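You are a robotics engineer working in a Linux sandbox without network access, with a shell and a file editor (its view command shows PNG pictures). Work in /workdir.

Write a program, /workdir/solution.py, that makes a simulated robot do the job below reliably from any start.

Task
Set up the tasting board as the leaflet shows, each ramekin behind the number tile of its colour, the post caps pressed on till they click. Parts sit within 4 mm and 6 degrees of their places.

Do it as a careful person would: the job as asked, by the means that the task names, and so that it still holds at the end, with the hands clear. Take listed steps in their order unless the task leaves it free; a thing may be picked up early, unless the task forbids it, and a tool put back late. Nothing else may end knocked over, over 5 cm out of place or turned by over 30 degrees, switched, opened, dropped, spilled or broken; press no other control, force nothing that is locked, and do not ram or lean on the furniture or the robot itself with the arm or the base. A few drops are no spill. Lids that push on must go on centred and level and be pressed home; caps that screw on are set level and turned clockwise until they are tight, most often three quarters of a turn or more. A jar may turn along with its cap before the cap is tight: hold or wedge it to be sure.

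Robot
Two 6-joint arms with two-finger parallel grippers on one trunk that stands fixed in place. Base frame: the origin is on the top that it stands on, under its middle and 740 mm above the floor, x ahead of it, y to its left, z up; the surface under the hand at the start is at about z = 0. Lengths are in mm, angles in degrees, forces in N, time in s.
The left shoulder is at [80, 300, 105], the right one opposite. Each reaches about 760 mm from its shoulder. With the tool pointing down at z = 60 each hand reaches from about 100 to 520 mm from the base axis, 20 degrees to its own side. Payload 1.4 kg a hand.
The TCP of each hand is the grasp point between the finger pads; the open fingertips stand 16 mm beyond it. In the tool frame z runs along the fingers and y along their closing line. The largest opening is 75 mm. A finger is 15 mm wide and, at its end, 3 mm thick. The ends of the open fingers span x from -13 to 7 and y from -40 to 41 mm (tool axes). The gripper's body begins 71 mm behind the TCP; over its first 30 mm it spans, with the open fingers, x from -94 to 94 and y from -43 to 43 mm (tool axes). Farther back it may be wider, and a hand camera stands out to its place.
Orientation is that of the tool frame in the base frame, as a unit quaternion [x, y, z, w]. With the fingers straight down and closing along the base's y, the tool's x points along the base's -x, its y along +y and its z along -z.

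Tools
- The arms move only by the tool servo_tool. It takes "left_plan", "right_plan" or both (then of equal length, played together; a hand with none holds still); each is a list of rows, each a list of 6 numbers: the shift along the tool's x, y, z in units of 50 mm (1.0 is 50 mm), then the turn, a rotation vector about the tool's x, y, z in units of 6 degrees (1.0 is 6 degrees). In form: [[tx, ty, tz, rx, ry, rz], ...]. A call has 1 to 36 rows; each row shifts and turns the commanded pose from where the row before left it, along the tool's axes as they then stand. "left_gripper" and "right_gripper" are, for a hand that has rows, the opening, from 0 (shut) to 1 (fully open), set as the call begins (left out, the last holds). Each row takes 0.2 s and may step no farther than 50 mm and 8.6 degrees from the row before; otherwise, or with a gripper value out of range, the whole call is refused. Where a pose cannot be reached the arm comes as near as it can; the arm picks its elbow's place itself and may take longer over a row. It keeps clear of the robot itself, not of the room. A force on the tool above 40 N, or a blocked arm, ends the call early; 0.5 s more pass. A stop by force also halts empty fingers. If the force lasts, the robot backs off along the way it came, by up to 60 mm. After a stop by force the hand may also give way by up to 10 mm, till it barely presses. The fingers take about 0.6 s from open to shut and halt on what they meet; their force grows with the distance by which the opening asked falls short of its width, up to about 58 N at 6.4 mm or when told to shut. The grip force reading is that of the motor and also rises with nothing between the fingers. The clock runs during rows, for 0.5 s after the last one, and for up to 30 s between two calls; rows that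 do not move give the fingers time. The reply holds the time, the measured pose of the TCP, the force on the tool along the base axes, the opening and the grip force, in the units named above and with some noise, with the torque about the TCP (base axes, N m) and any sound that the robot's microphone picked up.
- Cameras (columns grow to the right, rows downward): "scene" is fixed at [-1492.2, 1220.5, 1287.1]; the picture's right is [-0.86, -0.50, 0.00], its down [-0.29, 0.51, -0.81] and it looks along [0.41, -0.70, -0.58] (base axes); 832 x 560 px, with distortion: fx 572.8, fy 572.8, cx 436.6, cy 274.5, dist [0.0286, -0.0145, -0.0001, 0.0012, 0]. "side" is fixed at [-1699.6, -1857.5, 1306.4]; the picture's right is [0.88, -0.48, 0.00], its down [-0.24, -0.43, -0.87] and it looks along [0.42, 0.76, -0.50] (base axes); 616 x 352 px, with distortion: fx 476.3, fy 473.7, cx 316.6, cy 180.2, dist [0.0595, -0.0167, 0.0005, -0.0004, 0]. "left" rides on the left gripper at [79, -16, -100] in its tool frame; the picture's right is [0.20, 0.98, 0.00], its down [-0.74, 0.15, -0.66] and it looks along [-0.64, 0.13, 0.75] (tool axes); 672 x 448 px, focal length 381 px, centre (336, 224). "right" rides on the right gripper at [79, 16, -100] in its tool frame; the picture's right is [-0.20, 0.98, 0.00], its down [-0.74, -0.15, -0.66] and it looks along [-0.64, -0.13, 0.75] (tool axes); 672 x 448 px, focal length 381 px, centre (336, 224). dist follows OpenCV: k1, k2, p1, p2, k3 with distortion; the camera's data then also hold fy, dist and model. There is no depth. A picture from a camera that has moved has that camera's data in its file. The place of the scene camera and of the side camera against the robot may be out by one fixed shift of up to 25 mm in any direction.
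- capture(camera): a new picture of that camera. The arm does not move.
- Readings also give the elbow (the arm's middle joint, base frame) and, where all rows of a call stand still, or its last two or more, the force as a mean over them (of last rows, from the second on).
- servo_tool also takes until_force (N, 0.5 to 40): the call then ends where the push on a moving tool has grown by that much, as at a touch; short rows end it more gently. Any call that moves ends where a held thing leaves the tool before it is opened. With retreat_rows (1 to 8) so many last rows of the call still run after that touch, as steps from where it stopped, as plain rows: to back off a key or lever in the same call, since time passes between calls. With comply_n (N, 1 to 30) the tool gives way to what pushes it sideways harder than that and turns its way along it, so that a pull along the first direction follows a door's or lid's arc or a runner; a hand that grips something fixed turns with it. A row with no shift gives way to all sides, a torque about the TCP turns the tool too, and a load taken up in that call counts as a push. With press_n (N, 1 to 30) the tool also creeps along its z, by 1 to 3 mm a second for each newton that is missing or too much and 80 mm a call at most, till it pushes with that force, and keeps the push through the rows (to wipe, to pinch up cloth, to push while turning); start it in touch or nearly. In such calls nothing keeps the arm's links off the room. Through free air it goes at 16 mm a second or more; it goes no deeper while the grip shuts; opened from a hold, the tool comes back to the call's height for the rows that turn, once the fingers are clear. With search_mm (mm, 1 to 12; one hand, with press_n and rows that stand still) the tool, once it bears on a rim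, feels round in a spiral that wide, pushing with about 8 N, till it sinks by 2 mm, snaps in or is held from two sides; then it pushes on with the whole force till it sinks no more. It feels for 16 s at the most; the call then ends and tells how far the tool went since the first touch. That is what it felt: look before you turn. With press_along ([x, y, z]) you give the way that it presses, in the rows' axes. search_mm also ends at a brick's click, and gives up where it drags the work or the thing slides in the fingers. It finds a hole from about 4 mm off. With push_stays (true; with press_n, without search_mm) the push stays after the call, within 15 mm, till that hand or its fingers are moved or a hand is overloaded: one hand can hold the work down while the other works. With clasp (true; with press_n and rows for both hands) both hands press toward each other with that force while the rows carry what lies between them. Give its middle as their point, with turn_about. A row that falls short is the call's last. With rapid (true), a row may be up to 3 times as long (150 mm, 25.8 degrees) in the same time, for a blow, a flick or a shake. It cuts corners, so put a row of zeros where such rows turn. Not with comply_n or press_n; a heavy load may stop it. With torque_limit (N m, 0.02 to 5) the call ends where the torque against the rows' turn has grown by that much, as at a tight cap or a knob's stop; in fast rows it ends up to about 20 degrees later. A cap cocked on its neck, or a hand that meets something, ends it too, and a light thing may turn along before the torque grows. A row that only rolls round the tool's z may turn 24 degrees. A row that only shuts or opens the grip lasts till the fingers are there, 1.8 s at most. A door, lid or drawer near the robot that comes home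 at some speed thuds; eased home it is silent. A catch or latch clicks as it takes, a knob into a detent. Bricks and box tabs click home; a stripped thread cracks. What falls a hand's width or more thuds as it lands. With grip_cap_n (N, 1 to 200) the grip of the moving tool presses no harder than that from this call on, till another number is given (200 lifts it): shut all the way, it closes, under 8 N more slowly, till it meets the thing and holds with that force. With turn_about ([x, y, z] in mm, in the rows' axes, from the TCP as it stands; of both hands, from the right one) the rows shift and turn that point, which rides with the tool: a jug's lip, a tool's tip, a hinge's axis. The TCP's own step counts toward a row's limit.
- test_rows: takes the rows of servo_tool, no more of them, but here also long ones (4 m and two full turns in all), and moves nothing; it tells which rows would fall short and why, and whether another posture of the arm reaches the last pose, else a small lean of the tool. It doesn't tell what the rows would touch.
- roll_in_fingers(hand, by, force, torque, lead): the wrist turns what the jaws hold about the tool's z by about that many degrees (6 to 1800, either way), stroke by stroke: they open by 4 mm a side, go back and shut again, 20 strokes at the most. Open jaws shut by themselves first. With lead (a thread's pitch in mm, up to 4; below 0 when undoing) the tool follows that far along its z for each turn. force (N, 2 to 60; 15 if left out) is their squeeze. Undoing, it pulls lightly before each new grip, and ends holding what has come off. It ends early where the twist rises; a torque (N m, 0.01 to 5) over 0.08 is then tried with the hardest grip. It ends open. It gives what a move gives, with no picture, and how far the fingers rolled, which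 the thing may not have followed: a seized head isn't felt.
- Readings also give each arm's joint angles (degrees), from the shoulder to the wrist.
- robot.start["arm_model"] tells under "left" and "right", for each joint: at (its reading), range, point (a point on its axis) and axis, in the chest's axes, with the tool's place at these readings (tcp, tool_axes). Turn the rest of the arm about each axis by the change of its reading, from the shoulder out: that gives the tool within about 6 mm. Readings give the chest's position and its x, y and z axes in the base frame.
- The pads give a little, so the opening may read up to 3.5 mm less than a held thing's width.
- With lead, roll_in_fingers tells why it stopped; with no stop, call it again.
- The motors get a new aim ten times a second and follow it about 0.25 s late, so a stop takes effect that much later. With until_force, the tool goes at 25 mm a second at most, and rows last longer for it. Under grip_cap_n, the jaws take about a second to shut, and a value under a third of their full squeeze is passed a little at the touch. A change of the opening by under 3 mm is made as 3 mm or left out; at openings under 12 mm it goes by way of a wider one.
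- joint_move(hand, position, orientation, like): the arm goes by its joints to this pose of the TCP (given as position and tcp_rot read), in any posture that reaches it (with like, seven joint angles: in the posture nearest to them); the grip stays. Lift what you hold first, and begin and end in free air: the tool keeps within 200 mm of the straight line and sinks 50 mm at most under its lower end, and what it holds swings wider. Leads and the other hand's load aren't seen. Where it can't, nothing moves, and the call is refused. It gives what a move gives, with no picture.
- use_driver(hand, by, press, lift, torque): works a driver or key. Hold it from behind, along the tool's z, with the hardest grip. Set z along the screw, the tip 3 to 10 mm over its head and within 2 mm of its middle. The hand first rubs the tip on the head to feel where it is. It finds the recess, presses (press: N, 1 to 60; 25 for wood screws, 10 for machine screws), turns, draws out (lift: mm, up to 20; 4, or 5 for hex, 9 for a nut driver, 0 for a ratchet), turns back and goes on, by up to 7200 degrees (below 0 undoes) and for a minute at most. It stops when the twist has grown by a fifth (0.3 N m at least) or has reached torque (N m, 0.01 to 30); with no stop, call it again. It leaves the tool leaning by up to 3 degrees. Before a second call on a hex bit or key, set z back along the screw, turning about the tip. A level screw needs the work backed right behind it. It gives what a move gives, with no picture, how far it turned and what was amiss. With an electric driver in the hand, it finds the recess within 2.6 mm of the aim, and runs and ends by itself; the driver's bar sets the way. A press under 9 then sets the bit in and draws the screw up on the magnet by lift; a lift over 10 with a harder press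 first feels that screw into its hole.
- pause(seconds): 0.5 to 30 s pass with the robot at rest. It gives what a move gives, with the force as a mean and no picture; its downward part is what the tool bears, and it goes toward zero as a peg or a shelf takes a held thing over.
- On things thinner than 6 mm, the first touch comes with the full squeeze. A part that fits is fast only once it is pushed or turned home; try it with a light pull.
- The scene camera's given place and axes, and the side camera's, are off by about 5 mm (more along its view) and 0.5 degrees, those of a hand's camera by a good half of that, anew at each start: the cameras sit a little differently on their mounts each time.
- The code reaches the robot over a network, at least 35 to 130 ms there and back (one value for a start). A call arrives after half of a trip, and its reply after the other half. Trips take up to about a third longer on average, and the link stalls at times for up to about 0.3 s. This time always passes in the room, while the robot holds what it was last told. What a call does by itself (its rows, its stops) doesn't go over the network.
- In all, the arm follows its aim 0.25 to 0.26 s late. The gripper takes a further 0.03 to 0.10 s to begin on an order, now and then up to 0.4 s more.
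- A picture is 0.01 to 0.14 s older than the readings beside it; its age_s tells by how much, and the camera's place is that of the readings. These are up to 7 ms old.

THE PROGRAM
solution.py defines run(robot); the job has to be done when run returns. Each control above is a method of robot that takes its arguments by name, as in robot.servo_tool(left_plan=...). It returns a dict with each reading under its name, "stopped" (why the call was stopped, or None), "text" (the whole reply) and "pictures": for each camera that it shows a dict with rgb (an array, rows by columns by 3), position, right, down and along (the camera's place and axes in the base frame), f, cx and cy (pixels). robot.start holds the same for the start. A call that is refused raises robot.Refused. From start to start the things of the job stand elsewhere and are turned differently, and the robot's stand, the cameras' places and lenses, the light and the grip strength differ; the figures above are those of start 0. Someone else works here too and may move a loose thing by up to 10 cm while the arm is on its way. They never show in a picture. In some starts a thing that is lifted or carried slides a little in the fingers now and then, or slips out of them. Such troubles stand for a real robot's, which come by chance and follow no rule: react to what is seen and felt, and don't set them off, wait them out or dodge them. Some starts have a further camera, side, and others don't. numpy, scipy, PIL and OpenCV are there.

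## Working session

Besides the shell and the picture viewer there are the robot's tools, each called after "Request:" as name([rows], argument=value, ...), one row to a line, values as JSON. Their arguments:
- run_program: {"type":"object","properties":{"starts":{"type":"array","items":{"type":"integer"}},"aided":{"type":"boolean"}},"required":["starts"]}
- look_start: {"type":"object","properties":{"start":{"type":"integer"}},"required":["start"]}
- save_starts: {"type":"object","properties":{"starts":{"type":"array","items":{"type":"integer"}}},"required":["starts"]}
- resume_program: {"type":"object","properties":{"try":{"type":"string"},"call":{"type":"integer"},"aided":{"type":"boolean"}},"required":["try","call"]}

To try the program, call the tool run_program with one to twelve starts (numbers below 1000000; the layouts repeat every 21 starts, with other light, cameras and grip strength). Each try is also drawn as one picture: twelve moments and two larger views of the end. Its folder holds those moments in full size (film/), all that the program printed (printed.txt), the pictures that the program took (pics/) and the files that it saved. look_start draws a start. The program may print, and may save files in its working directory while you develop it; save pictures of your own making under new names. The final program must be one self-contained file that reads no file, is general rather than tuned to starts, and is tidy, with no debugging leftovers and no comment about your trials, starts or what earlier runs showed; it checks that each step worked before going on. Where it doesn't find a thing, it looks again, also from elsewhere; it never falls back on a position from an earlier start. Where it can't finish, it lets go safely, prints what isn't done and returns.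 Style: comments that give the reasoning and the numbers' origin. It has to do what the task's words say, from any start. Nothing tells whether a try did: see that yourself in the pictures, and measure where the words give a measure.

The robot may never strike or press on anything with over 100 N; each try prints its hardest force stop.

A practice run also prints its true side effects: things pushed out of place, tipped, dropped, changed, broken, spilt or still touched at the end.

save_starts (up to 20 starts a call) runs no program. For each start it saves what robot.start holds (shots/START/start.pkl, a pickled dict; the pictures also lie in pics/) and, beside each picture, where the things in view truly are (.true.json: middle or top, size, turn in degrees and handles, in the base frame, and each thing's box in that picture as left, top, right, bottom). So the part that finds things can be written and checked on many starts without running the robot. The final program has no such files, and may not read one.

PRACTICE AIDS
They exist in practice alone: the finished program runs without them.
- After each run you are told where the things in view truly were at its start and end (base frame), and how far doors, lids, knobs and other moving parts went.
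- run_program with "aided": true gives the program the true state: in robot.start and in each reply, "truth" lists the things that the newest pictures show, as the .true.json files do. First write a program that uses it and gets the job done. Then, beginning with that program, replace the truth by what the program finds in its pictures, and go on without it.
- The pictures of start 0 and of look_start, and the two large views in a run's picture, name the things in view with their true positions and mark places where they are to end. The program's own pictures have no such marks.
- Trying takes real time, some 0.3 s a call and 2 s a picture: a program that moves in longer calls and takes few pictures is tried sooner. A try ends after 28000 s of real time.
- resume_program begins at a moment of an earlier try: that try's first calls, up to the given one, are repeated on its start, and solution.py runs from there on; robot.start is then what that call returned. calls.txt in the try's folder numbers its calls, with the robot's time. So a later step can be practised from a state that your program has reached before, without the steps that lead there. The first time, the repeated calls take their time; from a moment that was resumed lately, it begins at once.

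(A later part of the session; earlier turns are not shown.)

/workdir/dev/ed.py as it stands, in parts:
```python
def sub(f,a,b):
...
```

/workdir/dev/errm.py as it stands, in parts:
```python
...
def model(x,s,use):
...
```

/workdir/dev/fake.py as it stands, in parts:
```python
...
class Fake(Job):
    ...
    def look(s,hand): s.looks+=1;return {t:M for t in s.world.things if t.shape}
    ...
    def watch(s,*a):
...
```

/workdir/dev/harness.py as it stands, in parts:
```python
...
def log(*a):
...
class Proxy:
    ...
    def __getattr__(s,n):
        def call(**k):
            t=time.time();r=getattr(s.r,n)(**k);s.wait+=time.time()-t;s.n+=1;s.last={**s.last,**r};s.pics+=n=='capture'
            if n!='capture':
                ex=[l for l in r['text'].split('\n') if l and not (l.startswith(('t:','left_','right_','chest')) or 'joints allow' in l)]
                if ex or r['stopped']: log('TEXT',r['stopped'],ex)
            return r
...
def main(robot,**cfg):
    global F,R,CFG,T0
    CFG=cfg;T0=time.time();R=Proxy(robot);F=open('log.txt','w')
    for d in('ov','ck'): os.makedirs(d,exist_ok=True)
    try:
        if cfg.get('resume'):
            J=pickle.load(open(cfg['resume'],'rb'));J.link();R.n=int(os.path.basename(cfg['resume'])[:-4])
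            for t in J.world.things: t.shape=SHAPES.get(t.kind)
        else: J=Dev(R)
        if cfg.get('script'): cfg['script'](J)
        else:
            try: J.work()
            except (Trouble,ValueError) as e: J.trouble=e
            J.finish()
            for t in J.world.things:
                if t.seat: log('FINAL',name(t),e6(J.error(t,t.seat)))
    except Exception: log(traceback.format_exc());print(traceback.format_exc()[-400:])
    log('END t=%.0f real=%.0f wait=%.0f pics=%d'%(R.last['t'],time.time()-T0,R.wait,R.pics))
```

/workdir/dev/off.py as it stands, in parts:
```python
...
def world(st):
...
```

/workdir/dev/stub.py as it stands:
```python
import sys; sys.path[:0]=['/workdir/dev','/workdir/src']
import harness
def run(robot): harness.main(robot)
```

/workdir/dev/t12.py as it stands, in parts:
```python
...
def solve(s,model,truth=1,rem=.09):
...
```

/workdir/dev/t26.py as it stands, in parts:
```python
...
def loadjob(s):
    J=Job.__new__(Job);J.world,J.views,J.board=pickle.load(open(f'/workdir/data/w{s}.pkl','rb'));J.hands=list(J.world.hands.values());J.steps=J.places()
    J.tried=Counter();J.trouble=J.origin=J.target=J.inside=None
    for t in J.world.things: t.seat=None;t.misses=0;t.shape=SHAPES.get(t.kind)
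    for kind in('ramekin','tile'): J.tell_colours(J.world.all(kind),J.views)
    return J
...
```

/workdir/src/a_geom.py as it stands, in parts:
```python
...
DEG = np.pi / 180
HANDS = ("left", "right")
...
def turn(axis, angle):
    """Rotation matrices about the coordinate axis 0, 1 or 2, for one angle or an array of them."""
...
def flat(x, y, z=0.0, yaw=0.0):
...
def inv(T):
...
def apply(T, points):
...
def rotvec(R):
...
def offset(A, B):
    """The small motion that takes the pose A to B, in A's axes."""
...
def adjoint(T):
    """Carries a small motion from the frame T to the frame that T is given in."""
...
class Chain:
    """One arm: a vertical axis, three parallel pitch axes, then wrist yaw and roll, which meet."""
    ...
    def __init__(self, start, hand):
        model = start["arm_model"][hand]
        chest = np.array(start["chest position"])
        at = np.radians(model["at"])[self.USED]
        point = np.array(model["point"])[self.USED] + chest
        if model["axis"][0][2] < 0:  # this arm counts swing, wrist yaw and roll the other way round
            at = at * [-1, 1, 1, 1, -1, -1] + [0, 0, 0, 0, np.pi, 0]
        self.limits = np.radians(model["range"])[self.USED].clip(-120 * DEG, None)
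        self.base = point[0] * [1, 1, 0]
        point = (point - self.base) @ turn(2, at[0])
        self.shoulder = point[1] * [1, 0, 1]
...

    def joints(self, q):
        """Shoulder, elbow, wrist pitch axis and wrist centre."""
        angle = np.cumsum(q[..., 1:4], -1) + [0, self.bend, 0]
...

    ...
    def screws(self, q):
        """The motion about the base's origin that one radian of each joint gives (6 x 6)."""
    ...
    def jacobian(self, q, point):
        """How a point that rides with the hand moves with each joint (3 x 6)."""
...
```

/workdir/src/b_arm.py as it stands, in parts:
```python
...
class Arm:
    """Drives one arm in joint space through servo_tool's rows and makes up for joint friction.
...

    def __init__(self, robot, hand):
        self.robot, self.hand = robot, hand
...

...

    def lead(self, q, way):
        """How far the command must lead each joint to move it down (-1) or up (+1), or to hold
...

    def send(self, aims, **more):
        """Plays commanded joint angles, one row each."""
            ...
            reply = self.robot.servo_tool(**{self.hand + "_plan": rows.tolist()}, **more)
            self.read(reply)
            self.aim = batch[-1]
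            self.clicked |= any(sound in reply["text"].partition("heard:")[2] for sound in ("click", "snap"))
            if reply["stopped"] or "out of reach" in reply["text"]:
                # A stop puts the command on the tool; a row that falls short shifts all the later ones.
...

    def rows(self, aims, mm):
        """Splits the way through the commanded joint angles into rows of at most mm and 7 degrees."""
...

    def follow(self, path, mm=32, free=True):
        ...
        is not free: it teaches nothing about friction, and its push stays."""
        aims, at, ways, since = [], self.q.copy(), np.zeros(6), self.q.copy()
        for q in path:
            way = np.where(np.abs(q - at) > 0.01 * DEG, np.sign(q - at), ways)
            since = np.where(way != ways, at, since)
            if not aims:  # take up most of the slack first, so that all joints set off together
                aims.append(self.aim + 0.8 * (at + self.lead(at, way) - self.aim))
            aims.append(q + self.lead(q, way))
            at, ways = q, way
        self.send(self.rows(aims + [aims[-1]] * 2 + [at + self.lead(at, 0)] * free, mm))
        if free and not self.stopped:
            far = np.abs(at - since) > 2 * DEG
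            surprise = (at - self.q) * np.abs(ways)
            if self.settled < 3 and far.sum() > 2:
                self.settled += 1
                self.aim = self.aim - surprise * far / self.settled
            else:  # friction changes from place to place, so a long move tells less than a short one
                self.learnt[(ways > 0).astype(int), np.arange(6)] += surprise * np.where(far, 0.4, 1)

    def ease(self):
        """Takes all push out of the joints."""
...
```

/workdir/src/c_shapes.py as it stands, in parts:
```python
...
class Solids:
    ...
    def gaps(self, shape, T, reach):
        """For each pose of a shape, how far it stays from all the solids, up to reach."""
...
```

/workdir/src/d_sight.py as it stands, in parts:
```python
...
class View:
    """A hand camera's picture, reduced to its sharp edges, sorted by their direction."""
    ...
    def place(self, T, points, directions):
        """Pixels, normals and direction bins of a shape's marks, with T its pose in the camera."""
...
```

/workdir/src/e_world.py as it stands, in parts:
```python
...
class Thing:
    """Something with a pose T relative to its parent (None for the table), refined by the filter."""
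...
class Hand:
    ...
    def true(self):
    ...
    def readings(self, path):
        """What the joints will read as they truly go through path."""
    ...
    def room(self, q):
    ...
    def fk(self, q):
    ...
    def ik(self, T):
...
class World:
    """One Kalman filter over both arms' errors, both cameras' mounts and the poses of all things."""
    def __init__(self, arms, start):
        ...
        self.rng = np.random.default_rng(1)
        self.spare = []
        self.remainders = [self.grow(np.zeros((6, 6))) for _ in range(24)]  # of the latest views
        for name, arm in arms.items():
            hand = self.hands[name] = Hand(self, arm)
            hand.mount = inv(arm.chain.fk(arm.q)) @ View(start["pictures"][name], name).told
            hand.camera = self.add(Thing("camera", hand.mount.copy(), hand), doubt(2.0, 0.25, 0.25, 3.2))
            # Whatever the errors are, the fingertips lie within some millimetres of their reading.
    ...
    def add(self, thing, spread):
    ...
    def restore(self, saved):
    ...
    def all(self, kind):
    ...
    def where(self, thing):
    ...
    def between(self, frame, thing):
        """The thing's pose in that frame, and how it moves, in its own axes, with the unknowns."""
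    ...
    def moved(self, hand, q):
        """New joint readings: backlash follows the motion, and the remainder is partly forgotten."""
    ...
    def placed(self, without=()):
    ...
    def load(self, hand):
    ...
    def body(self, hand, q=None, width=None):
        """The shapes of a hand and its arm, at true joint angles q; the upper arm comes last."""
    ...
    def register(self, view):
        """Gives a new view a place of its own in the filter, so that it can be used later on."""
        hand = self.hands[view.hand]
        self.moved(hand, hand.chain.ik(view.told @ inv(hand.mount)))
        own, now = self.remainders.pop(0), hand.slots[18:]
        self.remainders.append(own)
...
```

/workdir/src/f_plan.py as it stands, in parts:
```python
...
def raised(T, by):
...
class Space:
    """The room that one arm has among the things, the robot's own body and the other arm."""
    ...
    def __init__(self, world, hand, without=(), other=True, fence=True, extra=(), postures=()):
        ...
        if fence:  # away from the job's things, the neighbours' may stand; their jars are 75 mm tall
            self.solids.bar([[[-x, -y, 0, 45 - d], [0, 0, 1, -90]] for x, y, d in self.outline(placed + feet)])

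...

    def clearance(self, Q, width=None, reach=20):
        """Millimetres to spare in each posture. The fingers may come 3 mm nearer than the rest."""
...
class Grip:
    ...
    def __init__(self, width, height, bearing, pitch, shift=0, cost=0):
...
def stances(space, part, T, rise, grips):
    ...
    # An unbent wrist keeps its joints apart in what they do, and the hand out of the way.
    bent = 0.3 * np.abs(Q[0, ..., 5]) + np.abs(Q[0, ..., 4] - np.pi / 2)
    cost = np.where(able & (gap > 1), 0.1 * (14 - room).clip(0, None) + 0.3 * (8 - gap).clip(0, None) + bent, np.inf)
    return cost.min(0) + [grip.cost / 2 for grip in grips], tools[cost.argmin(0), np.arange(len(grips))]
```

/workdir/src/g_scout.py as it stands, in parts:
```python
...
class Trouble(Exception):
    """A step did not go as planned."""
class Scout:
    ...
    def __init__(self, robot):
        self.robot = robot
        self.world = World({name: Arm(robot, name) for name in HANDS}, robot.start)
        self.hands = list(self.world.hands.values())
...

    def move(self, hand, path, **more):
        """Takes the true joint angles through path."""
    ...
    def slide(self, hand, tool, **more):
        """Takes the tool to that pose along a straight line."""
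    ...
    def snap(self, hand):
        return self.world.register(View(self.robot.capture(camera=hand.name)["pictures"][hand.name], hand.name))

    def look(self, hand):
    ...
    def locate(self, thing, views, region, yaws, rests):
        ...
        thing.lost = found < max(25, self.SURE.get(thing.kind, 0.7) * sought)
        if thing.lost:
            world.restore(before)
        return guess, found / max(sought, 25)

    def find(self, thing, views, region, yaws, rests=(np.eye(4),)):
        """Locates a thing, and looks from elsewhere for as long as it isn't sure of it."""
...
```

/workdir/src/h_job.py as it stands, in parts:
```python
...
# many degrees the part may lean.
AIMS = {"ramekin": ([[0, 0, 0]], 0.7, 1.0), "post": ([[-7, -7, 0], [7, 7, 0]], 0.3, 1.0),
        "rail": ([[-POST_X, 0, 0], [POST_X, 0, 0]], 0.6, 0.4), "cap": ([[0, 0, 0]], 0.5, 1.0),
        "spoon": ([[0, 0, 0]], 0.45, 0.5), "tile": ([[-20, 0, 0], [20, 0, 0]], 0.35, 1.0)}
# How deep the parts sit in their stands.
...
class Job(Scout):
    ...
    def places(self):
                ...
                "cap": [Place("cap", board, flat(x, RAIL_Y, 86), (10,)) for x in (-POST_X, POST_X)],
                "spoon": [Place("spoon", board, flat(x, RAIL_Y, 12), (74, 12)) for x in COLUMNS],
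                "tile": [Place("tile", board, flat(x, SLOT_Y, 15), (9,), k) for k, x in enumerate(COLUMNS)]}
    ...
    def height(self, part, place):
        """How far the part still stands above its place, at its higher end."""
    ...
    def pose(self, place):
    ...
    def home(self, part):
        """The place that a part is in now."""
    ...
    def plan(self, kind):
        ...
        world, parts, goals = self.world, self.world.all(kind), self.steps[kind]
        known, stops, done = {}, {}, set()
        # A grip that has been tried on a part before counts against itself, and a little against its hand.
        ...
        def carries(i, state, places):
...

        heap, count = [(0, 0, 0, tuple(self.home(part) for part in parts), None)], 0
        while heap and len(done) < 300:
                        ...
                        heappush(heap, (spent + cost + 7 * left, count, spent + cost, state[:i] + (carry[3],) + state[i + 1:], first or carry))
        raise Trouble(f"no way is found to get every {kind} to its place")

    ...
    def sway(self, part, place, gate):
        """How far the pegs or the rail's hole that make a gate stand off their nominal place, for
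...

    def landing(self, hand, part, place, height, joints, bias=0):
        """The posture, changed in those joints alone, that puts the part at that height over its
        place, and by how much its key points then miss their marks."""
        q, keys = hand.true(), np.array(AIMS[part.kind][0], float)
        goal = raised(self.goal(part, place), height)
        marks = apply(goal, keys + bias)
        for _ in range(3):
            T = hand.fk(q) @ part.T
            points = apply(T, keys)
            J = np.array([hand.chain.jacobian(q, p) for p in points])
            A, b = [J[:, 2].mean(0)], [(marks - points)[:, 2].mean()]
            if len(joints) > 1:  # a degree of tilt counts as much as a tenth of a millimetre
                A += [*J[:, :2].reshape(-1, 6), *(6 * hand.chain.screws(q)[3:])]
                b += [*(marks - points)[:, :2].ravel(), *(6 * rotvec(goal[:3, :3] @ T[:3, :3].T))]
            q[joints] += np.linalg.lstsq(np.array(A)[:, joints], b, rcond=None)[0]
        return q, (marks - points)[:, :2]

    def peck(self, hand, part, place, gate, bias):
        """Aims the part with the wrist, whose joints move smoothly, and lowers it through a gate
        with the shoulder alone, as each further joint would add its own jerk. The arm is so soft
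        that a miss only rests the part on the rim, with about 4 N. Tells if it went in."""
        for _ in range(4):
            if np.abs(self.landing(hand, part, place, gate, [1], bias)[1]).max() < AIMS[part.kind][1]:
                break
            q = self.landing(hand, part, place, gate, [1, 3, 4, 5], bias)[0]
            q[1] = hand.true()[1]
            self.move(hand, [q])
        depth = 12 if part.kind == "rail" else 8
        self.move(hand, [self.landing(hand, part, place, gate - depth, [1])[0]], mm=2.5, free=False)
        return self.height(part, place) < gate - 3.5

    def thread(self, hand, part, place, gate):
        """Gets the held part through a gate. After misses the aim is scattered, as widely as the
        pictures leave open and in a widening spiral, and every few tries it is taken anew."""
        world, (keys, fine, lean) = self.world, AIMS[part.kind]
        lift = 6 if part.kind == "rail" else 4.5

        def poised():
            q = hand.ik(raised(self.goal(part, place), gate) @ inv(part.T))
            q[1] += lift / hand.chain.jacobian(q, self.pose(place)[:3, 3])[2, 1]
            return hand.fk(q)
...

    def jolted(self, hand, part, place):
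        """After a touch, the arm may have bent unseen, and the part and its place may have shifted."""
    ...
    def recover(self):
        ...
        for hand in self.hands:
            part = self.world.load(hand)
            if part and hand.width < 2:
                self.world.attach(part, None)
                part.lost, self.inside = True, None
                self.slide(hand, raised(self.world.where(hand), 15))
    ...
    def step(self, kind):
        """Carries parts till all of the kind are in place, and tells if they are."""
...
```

```bash
cd /workdir && cp -r src src_bak2 && python3 - <<'EOF'
import sys; sys.path.insert(0,'dev')
from ed import *
# --- geometry: fuse joint readings
sub('src/a_geom.py','''        at = np.radians(model["at"])[self.USED]
        point = np.array(model["point"])[self.USED] + chest
        if model["axis"][0][2] < 0:  # this arm counts swing, wrist yaw and roll the other way round
            at = at * [-1, 1, 1, 1, -1, -1] + [0, 0, 0, 0, np.pi, 0]
''','''        self.mirrored = model["axis"][0][2] < 0
        at, point = self.angles(model["at"]), np.array(model["point"])[self.USED] + chest
''')
sub('src/a_geom.py','''    def joints(self, q):
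''','''    def angles(self, readings):
        """Joint readings in radians. One arm counts swing, wrist yaw and roll the other way round."""
        q = np.radians(readings)[self.USED]
        return q * [-1, 1, 1, 1, -1, -1] + [0, 0, 0, 0, np.pi, 0] if self.mirrored else q

    def fit(self, T, readings):
        """The joint angles that agree best with the tool's pose as read, which scatters by 0.12 mm
        and 0.05 degrees, and with the joints' readings, which are rounded to 0.1 degrees."""
        q = self.angles(readings)
        noise = np.repeat([0.12, 0.05 * DEG], 3)
        A = adjoint(inv(T)) @ self.screws(q) / noise[:, None]
        return q + np.linalg.solve(A.T @ A + np.eye(6) / (0.04 * DEG) ** 2, A.T @ (offset(self.fk(q), T) / noise))

    def joints(self, q):
''')
between('src/b_arm.py','    def __init__(self, robot, hand):','    def lead(','''    def __init__(self, robot, hand, hear):
        self.robot, self.hand, self.hear = robot, hand, hear
        self.chain = Chain(robot.start, hand)
        self.read(robot.start)
        self.aim, self.learnt = self.q.copy(), np.zeros((2, 6))
        self.settled = np.inf  # how many moves have shown where the command lies since it was lost
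        self.stopped, self.clicked = None, False

    def read(self, reply):
        R = Rotation.from_quat(reply[self.hand + "_tcp_rot"]).as_matrix()
        self.q = self.chain.fit(pose(reply[self.hand + "_position"], R), reply[self.hand + "_joint angles"])
        self.width = reply[self.hand + "_gripper_width"]
        if reply.get("stopped"):  # a stop puts both arms' commands on their tools
            self.aim, self.settled = self.q.copy(), 0

''')
sub('src/b_arm.py','''            self.read(reply)
            self.aim = batch[-1]
''','''            self.aim = batch[-1]
            self.hear(reply)
''')
between('src/b_arm.py','            if reply["stopped"] or "out of reach"','    def rows(','''            if reply["stopped"]:
                self.stopped = reply["stopped"]
                break
            if "out of reach" in reply["text"]:  # a row that falls short shifts all the later ones
                self.aim, self.settled, self.stopped = self.q + self.lead(self.q, 0), 0, "out of reach"
                break

''')
between('src/b_arm.py','        aims, at, ways, since =','    def ease(','''        aims, at, ways, since = [], self.q.copy(), np.zeros(6), self.q.copy()
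        for q in path:
            way = np.where(np.abs(q - at) > 0.01 * DEG, np.sign(q - at), ways)
            since = np.where(way != ways, at, since)
            if not aims:  # take up most of the slack first, so that all joints set off together
                aims.append(self.aim + 0.8 * (at + self.lead(at, way) - self.aim) * np.abs(way))
            aims.append(np.where(way, q + self.lead(q, way), self.aim))
            at, ways = q, way
        self.send(self.rows(aims + [aims[-1]] * 2 + [np.where(ways, at + self.lead(at, 0), self.aim)] * free, mm))
        if free and not self.stopped:
            far = np.abs(at - since) > 2 * DEG
            surprise = (at - self.q) * np.abs(ways)
            if self.settled < 3 and far.sum() > 2:
                self.settled += 1
                self.aim = self.aim - surprise * far / self.settled
            else:  # friction changes from place to place, so a long move tells less than a short one
                self.learnt[(ways > 0).astype(int), np.arange(6)] += surprise * np.where(far, 0.4, 0.65)

''')
between('src/g_scout.py','        self.world = World({name','    def move(','''        self.world = World({name: Arm(robot, name, self.hear) for name in HANDS}, robot.start)
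        self.hands = list(self.world.hands.values())
        self.views = []

    def hear(self, reply):
        """Takes in both arms' readings."""
        for hand in self.hands:
            hand.arm.read(reply)
            hand.width = hand.arm.width
            self.world.moved(hand, hand.arm.q)

    def play(self, hand, action, *args, **more):
        """Runs one of the arm's actions."""
        try:
            getattr(hand.arm, action)(*args, **more)
        except self.robot.Refused as refusal:
            hand.arm.stopped = str(refusal)
        if hand.arm.stopped and hand.arm.stopped != "out of reach":
            raise Trouble(f"the {hand.name} arm stopped: {hand.arm.stopped}")

''')
sub('src/g_scout.py','''        return self.world.register(View(self.robot.capture(camera=hand.name)["pictures"][hand.name], hand.name))
''','''        reply = self.robot.capture(camera=hand.name)
        self.hear(reply)
        return self.world.register(View(reply["pictures"][hand.name], hand.name))
''')
sub('src/e_world.py','''        self.moved(hand, hand.chain.ik(view.told @ inv(hand.mount)))
''','')
sub('src/e_world.py','''            hand.mount = inv(arm.chain.fk(arm.q)) @ View(start["pictures"][name], name).told
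            hand.camera = self.add(Thing("camera", hand.mount.copy(), hand)''','''            mount = inv(arm.chain.fk(arm.q)) @ View(start["pictures"][name], name).told
            hand.camera = self.add(Thing("camera", mount, hand)''')
# --- job
sub('src/h_job.py','flat(x, RAIL_Y, 12), (74, 12))','flat(x, RAIL_Y, 16), (70, 8))')
between('src/h_job.py','        heap, count = [(0, 0, 0, tuple','        raise Trouble(f"no way is found','''        for greed in (7, 20):  # the cost expected for each part that is left; the second finds long series sooner
            heap, count, done = [(0, 0, 0, start, None)], 0, set()
            while heap and len(done) < 200:
                _, _, spent, state, first = heappop(heap)
                wrong = [place not in goals or place.colour != part.colour for part, place in zip(parts, state)]
                key = frozenset(zip((part.colour for part in parts), state))
                if not any(wrong):
                    return first
                if key in done:
                    continue
                done.add(key)
                for i, part in enumerate(parts):
                    if wrong[i] or kind == "spoon":  # a spoon may have to move on to a hole farther off
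                        options = list(carries(i, state, [p for p in goals if p.colour == part.colour]))
                        if wrong[i] and all(cost > 9 for cost, _ in options):
                            stops = stops or self.stops(part)
                            options += carries(i, state, stops)
                        for cost, carry in options:
                            left, count = sum(wrong) - wrong[i] + (carry[3] not in goals), count + 1
                            heappush(heap, (spent + cost + greed * left, count, spent + cost,
                                            state[:i] + (carry[3],) + state[i + 1:], first or carry))
''')
sub('src/h_job.py','known, stops, done = {}, {}, set()','known, stops, start = {}, [], tuple(self.home(part) for part in parts)')
between('src/h_job.py','    def landing(','    def jolted(','''    def landing(self, hand, part, place, height, joints, bias=0):
        """The posture, changed in those joints alone, that puts the part at that height over its
        place; by how much its key points then miss their marks, and how many degrees it is askew."""
        q, keys = hand.true(), np.array(AIMS[part.kind][0], float)
        goal = raised(self.goal(part, place), height)
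        marks = apply(goal, keys + bias)
        for _ in range(4):
            T = hand.fk(q) @ part.T
            points, askew = apply(T, keys), rotvec(goal[:3, :3] @ T[:3, :3].T) * [1, 1, 0.3]
            J = np.array([hand.chain.jacobian(q, p) for p in points])
            A, b = [J[:, 2].mean(0)], [(marks - points)[:, 2].mean()]
            if len(joints) > 1:  # a degree of tilt counts as much as a tenth of a millimetre
                A += [*J[:, :2].reshape(-1, 6), *(hand.chain.screws(q)[3:] * [[6], [6], [1.8]])]
                b += [*(marks - points)[:, :2].ravel(), *(6 * askew)]
            q[joints] += np.linalg.lstsq(np.array(A)[:, joints], b, rcond=None)[0]
        return q, np.abs(marks - points)[:, :2].max(), np.linalg.norm(askew) / DEG

    def hover(self, hand, part, place, gate):
        """Raises the shoulder till the part is clear of the gate. It moves in jerks of up to a degree."""
        for _ in range(3):
            if self.height(part, place) < gate + 2.5 + (part.kind == "rail"):
                self.move(hand, [self.landing(hand, part, place, gate + 1, [1])[0] - [0, 0.8 * DEG, 0, 0, 0, 0]], mm=5)

    def aim(self, hand, part, place, gate, bias, fine):
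        """Aims the hovering part with the wrist, whose joints move most smoothly, and with the whole
        arm only if it would end askew. Every move lands about 0.7 mm off by chance, so it is
        repeated till the readings show a lucky one."""
        lean = AIMS[part.kind][2]
        for ease in np.linspace(1, 2, 9):
            self.hover(hand, part, place, gate)
            _, miss, askew = self.landing(hand, part, place, gate, [1], bias)
            if miss < fine * ease and askew < (lean + 0.2) * ease:
                return
            q, _, askew = self.landing(hand, part, place, gate, [1, 3, 4, 5], bias)
            q[1] = hand.true()[1]
            if askew > lean * ease or self.height(part, place) > gate + 16:
                q = self.landing(hand, part, place, gate + 1, list(range(6)), bias)[0] - [0, 0.8 * DEG, 0, 0, 0, 0]
                self.slide(hand, hand.fk(q), mm=12)
            else:
                self.move(hand, [q])

    def peck(self, hand, part, place, gate):
        """Lowers the part through a gate with the shoulder alone, as each further joint would add
        its own jerk. The arm is so soft that a miss only rests the part on the rim, with about
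        4 N. Tells if it went in."""
        depth = 12 if part.kind == "rail" else 8
        self.move(hand, [self.landing(hand, part, place, gate - depth, [1])[0]], mm=2.5, free=False)
        return self.height(part, place) < gate - 3.5

    def thread(self, hand, part, place, gate):
        """Gets the held part through a gate. After misses the aim is scattered, as widely as the
        pictures leave open and in a widening spiral, and every few tries it is taken anew."""
        world, (keys, fine, _) = self.world, AIMS[part.kind]
        for attempt in range(18):
            if attempt % 3 == 0:
                self.aim(hand, part, place, gate, 0, 2)
                self.jolted(hand, part, place)
                self.look(hand)
                if part.kind != "ramekin" or attempt:
                    self.watch(hand, part, place, gate)
                if place.parent.misses > 1:
                    raise Trouble(f"the {place.parent.kind} isn't where it was")
            H = world.between(place.parent, part)[1]
            x = world.rng.multivariate_normal(np.zeros(6), H @ world.P @ H.T, check_valid="ignore") * (attempt > 1)
            bias = turn(2, 2.4 * attempt)[0] * 0.09 * attempt + (x[:3] + np.cross(x[3:], keys)) * [1, 1, 0]
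            self.aim(hand, part, place, gate, self.sway(part, place, gate) + bias, fine)
            if self.peck(hand, part, place, gate):
                return
        raise Trouble(f"the {part.kind} doesn't go in")

''')
sub('src/h_job.py','''AIMS = {"ramekin": ([[0, 0, 0]], 0.7, 1.0), "post": ([[-7, -7, 0], [7, 7, 0]], 0.3, 1.0),
        "rail": ([[-POST_X, 0, 0], [POST_X, 0, 0]], 0.6, 0.4), "cap": ([[0, 0, 0]], 0.5, 1.0),
        "spoon": ([[0, 0, 0]], 0.45, 0.5), "tile": ([[-20, 0, 0], [20, 0, 0]], 0.35, 1.0)}''','''AIMS = {"ramekin": ([[0, 0, 0]], 0.6, 1.5), "post": ([[-7, -7, 0], [7, 7, 0]], 0.3, 1.5),
        "rail": ([[-POST_X, 0, 0], [POST_X, 0, 0]], 0.55, 0.5), "cap": ([[0, 0, 0]], 0.45, 1.5),
        "spoon": ([[0, 0, 0]], 0.4, 0.7), "tile": ([[-20, 0, 0], [20, 0, 0]], 0.35, 1.5)}''')
sub('src/h_job.py','''            part = self.world.load(hand)
            if part and hand.width < 2:''','''            part = self.world.load(hand)
            if part:  # a stop halts the fingers, so only shutting them anew tells if they still hold it
                self.play(hand, "grip", 0, 60)
            if part and hand.width < 2:''')
# a nearly straight elbow is hard to steer
sub('src/f_plan.py','''    bent = 0.3 * np.abs(Q[0, ..., 5]) + np.abs(Q[0, ..., 4] - np.pi / 2)
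''','''    bent = 0.3 * np.abs(Q[0, ..., 5]) + np.abs(Q[0, ..., 4] - np.pi / 2)
    bent += 2 * (60 * DEG - Q[4, ..., 2] - hand.chain.bend).clip(0, None)  # a stretched arm is hard to steer
''')
sub('dev/harness.py',"            if n!='capture':","            if r['t']>CFG.get('tmax',2600): raise RuntimeError('dev cutoff')\n            if n!='capture':")
sub('dev/harness.py',"    except Exception: log(traceback.format_exc());print(traceback.format_exc()[-400:])","    except Exception: log(traceback.format_exc());print(traceback.format_exc()[-100:])")
EOF
cat dev/off.py; grep -n "def play" -A8 dev/fake.py | head -5; cd dev && time ./par.sh fake.py | cut -c1-260
```

```text
from shapefit import *
from e_world import *
from truth import truth
import time,pickle
from types import SimpleNamespace as R
def world(st):
    r=R();r.start=st;A={h:Arm(r,h) for h in HANDS};return World(A,st)
def replay(s):
    """yields (world, view) while replaying a log"""
    log=load(s if isinstance(s,str) else f'/workdir/data/s{s}');st=log[0][2];W=world(st)
    for h in HANDS: yield W,W.register(View(st['pictures'][h],h))
    for n,k,r in log:
        if n=='servo_tool':
            for h,H in W.hands.items(): H.arm.read(r);H.width=H.arm.width;W.moved(H,H.arm.q)
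        if n=='capture': yield W,W.register(View(r['pictures'][k['camera']],k['camera']))
def tr(s,name): return [t for t in truth(s) if t['name']==name]
7:    def play(s,hand,action,*a,**k):
8-        s.calls+=1
9-        if action=='follow':
10-            hand.arm.q=np.array(a[0][-1]);s.world.moved(hand,hand.arm.q)
11-        if action=='grip': hand.width=a[0] if a[0] else s.w
The tasting board is set up.
0 Lra11 Lra18 Lra30 Lra42 Rpo23(0.3) Rpo11 Lpo47(0.2) Lra36(0.4) Lca19(0.2) Rca44(0.3) Rsp50(0.2)(0.2) Rsp55(0.2)(0.2) Rsp60(0.2)(0.2) Lsp54(0.1)(0.1) Rsp60(0.2)(0.2) Lti10(0.2) Rti10(0.2) Lti10(0.2) Lti20(0.3) revTrue calls 354 154 19s
The tasting board is set up.
2 Lra24 Lra29 Lra36 Lra42 Rpo12(0.4) Rpo42(0.4) Rra30(0.3) Rca14(0.2) Lca39(0.2) Rsp29(0.2)(0.2) Rsp49(0.2)(0.2) Rsp34(0.2)(0.2) Rsp59(0.2)(0.2) Rti9(0.2) Rti9(0.4) Rti9(0.2) Lti14(0.2) revTrue calls 317 140 14s
The tasting board is set up.
4 Lra11 Lra11 Lra11 Lra35 Lpo17(0.3) Lpo29(0.2) Rra36(0.3) Lca19(0.2) Lca34(0.2) Lsp40(0.2)(0.2) Lsp45(0.2)(0.2) Lsp55(0.2)(0.2) Lsp60(0.2)(0.2) Lti10(0.3) Lti10(0.3) Lti10(0.3) Lti0(0.3) revTrue calls 317 140 13s
The tasting board is set up.
6 Lra18 Lra24 Lra35 Lra41 Rpo12(0.3) Lpo42(0.4) Rra36(0.4) Rca44(0.2) Lca24(0.2) Rsp35(0.2)(0.2) Rsp50(0.2)(0.2) Lsp60(0.2)(0.1) Rsp35(0.2)(0.2) Rsp60(0.2)(0.2) Lti9(0.2) Lti14(0.2) Rti9(0.2) Lti14(0.2) revTrue calls 341 149 22s
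The tasting board is set up.
8 Lra11 Lra12 Lra12 !!the left arm finds no way !!the left arm finds no way !!the left arm finds no way Lra18 !!the left arm finds no way !!the left arm finds no way !!the left arm finds no way Lra23 Lra24 Rpo12(0.4) Lpo42(0.4) Lra23(0.4) Lca9(0.2) Rca25(0.2) 
The tasting board is set up.
10 Lra18 Lra24 Lra35 Lra41 Rpo18(0.3) Lpo54(0.4) Rra36(0.4) Lca29(0.3) Rca39(0.2) Rsp40(0.2)(0.2) Rsp50(0.2)(0.2) Rsp60(0.2)(0.2) Rsp60(0.2)(0.2) Lti9(0.2) Rti9(0.2) Rti14(0.3) Rti14(0.2) revTrue calls 319 140 17s
The tasting board is set up.
12 Lra11 Lra11 Lra24 Lra36 Rpo11(0.4) Lpo53(0.2) Rra30(0.4) Lca14(0.2) Rca34(0.2) Rsp35(0.2)(0.2) Rsp45(0.2)(0.2) Lsp60(0.2)(0.2) Rsp45(0.2)(0.2) Rsp60(0.2)(0.2) Rti9(0.2) Lti9(0.2) Rti9(0.2) Rti14(0.2) revTrue calls 340 149 22s
The tasting board is set up.
14 Lra11 Lra11 Lra23 Lra36 Rpo30(0.4) Lpo48(0.2) Lra30(0.4) Lca9(0.2) Rca44(0.2) Rsp50(0.2)(0.2) Rsp54(0.2)(0.2) Rsp60(0.2)(0.2) Lsp45(0.1)(0.2) Rsp60(0.2)(0.2) Rti10(0.2) Lti10(0.2) Lti10(0.2) Lti15(0.2) revTrue calls 340 149 21s
The tasting board is set up.
16 Lra11 Lra11 Lra29 Lra42 Rpo30(0.4) Lpo48(0.2) Lra36(0.3) Lca15(0.3) Rca44(0.2) Rsp50(0.2)(0.2) Rsp15(0.2) Lsp65(0.2)(0.2) Rsp55(0.2)(0.2) Rsp60(0.2)(0.2) Rti10(0.3) Lti10(0.2) Rti15(0.3) Rti15(0.2) revTrue calls 340 147 18s
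The tasting board is set up.
18 Lra12 Lra11 Lra11 Lra30 Rpo23(0.4) Lpo41(0.3) Lra17(0.3) Lca10(0.3) Lca44(0.2) Rsp45(0.2)(0.2) Rsp49(0.2)(0.2) Rsp60(0.2)(0.2) Rsp60(0.2)(0.2) Rti10(0.3) Lti10(0.3) Lti10(0.3) Lti10(0.2) revTrue calls 318 140 22s
The tasting board is set up.
20 Lra12 Lra17 Lra29 Lra41 Rpo17(0.3) Rpo47(0.2) Lra36(0.4) Lca14(0.3) Rca29(0.3) Rsp40(0.2)(0.2) Rsp50(0.2)(0.2) Rsp54(0.2)(0.2) Rsp60(0.1)(0.2) Rti9(0.3) Lti9(0.2) Lti9(0.4) Lti14(0.3) revTrue calls 318 140 19s
The tasting board is set up.
1 Lra23 Lra24 Lra35 Lra42 Rpo12(0.4) Rpo48(0.4) Rra36(0.4) Lca34(0.2) Rca45(0.3) Rsp39(0.2)(0.2) Rsp50(0.2)(0.2) Lsp59(0.2)(0.2) Rsp49(0.2)(0.2) Rsp59(0.2)(0.2) Lti10(0.2) Rti10(0.2) Lti15(0.2) Lti20(0.2) revTrue calls 343 149 22s
The tasting board is set up.
3 Lra17 Lra29 Lra30 Lra48 Lpo36(0.3) Rpo24(0.2) Rra36(0.2) Lca34(0.2) Lca44(0.2) Lsp60(0.2)(0.2) Lsp59(0.2)(0.2) Rsp55(0.2)(0.2) Rsp15(0.3) Lsp55(0.2)(0.2) Lti10(0.3) Lti15(0.3) Lti10(0.2) Lti15(0.4) revTrue calls 331 147 16s
The tasting board is set up.
5 Lra12 Lra12 Lra17 Lra30 Rpo11(0.2) Lpo53(0.2) Rra30(0.4) Lca14(0.2) Rca24(0.2) Rsp39(0.2)(0.2) Rsp50(0.2)(0.2) Lsp54(0.2)(0.2) Rsp50(0.2)(0.2) Rsp59(0.1)(0.2) Lti10(0.2) Rti10(0.2) Lti15(0.3) Rti15(0.2) revTrue calls 340 149 20s
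The tasting board is set up.
7 Lra11 Lra11 Lra12 Lra17 Rpo12(0.4) Rpo42(0.4) Lra17(0.3) Lca9(0.3) Rca29(0.3) Rsp29(0.2)(0.2) Rsp34(0.2)(0.3) Rsp45(0.2)(0.2) Rsp59(0.2)(0.2) Lti10(0.2) Rti10(0.2) Lti10(0.3) Rti10(0.3) revTrue calls 320 140 24s
The tasting board is set up.
9 Lra11 Lra11 Lra24 Lra36 Rpo30(0.4) Rpo12 Lpo48(0.2) Lra29(0.3) Lca15(0.2) Rca34(0.2) Rsp50(0.2)(0.2) Rsp55(0.2)(0.2) Rsp25(0.2) Rsp60(0.2)(0.2) Lsp70(0.2)(0.1) Rti10(0.2) Lti10(0.2) Rti15(0.3) Rti20(0.3) revTrue calls 350 152 23s
The tasting board is set up.
11 Lra12 Lra11 Lra24 Lra36 Rpo29(0.3) Lpo53(0.2) Lra36(0.4) Lca14(0.2) Rca34(0.2) Rsp50(0.2)(0.2) Rsp54(0.2)(0.2) Rsp59(0.2)(0.2) Lsp49(0.1)(0.1) Rsp59(0.2)(0.2) Lti10(0.2) Rti10(0.2) Lti10(0.2) Lti20(0.3) revTrue calls 341 149 25s
The tasting board is set up.
13 Lra11 Lra11 Lra24 Lra42 Rpo23(0.4) Lpo53(0.2) Lra36(0.4) Lca14(0.2) Rca30(0.2) Rsp55(0.2)(0.2) Rsp40(0.2)(0.2) Rsp59(0.2)(0.2) Rsp60(0.2)(0.2) Rti10(0.2) Lti10(0.2) Rti15(0.2) Lti10(0.3) revTrue calls 319 140 18s
The tasting board is set up.
15 Lra11 Lra18 Lra29 Lra41 Rpo24(0.4) Lpo48(0.3) Lra35(0.3) Lca24(0.2) Rca29(0.2) Rsp45(0.2)(0.2) Rsp54(0.2)(0.2) Lsp59(0.2)(0.2) Rsp55(0.2)(0.2) Rsp59(0.2)(0.2) Rti10(0.2) Lti15(0.2) Rti15(0.2) Rti20(0.2) revTrue calls 341 149 19s
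The tasting board is set up.
17 Lra24 Lra36 Lra36 Lra41 Rpo18(0.2) Lpo42(0.1) Rra35(0.3) Lca45(0.3) Lca44(0.2) Lsp55(0.2)(0.2) Lsp59(0.2)(0.2) Rsp44(0.2)(0.2) Lsp60(0.2)(0.2) Lti15(0.2) Lti15(0.2) Lti20(0.4) Lti24(0.4) revTrue calls 318 140 26s
The tasting board is set up.
19 Lra12 Lra23 Lra35 Lra36 Rpo24(0.4) Rpo54(0.3) Lra29(0.4) Lca14(0.2) Rca29(0.2) Rsp45(0.2)(0.2) Rsp49(0.2)(0.2) Rsp59(0.2)(0.2) Rsp59(0.2)(0.2) Rti9(0.3) Lti10(0.2) Rti14(0.3) Rti14(0.2) revTrue calls 319 140 20s
real	3m46.461s
user	6m59.719s
sys	0m13.983s
```

```bash
cd /workdir/dev && cat > t41.py <<'EOF'
from fake import *
J=loadjob(8);J.__class__=Fake;J.out='';J.calls=J.looks=0
tr=Fake.travel
def travel(s,hand,goal,*a,**k):
    try: return tr(s,hand,goal,*a,**k)
    except Trouble:
        W=s.world;ends=np.array([hand.true(),goal]);print(ends/DEG,hand.fk(ends)[:,:3,3],hand.width,hand.room(ends))
        for kw in({},dict(other=False),dict(fence=False)): print(kw,Space(W,hand,**kw).clearance(ends))
        sp=Space(W,hand)
        print([sp.solids.gaps(sh,T,30).round() for _,sh,T in W.body(hand,ends)])
        raise RuntimeError
Fake.travel=travel
np.set_printoptions(precision=1,suppress=True,linewidth=200)
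try: J.step('ramekin')
except RuntimeError: pass
EOF
OMP_NUM_THREADS=1 python3 t41.py
```

```text
[[  5.9  40.7  67.7  60.5  91.2   5.8]
 [-47.5  34.5  71.8  62.2  90.1  -2.2]] [[512.9 349.3  41.8]
 [354.8 -13.8  65.8]] 52.7 [30.  28.3]
{} [-28.4   9. ]
{'other': False} [-28.4   9. ]
{'fence': False} [9. 9.]
[array([ 6., 25.]), array([-28.,  22.]), array([15., 30.]), array([ 1., 30.]), array([19., 30.]), array([30., 30.]), array([30., 30.]), array([30., 30.]), array([-34., -33.])]
```

```bash
cd /workdir && python3 - <<'EOF'
import sys; sys.path.insert(0,'dev')
from ed import *
between('src/f_plan.py','''            self.solids.bar([[[-x, -y, 0, 45 - d]''','    def clearance(','''            turf = np.vstack(world.turf + [apply(T, FOOT.corners) for _, _, T in feet])[:, :2]
            self.solids.bar([[[-x, -y, 0, 45 - d], [0, 0, 1, -90]] for x, y, d in ConvexHull(turf).equations])

''')
sub('src/e_world.py','''        self.spare = []
''','''        self.spare, self.turf = [], []  # free slots of the filter; corners of things where they were found
''')
sub('src/g_scout.py','''        if thing.lost:
            world.restore(before)
''','''        if thing.lost:
            world.restore(before)
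        else:
            world.turf.append(apply(thing.T, own.corners))
''')
sub('src/f_plan.py','2 * (60 * DEG - Q[4, ..., 2]','2 * (50 * DEG - Q[4, ..., 2]')
sub('dev/t26.py',"    for kind in('ramekin','tile'): J.tell","    J.world.turf=[apply(T,s.corners) for t,s,T in J.world.placed() if not t.parent]\n    for kind in('ramekin','tile'): J.tell")
EOF
cd dev; OMP_NUM_THREADS=1 python3 fake.py 8 | cut -c1-300; cp stub.py ../solution.py
```

```text
The tasting board is set up.
8 Lra11 Lra12 Lra12 Lra17 Rpo12(0.4) Lpo36(0.4) Lra23(0.4) Lca9(0.2) Rca20(0.3) Lsp65(0.2)(0.2) Rsp45(0.2)(0.2) Rsp30(0.2)(0.3) Rsp40(0.2)(0.2) Lti10(0.2) Rti10(0.2) Lti10(0.3) Rti10(0.3) revTrue calls 321 140 18s
```

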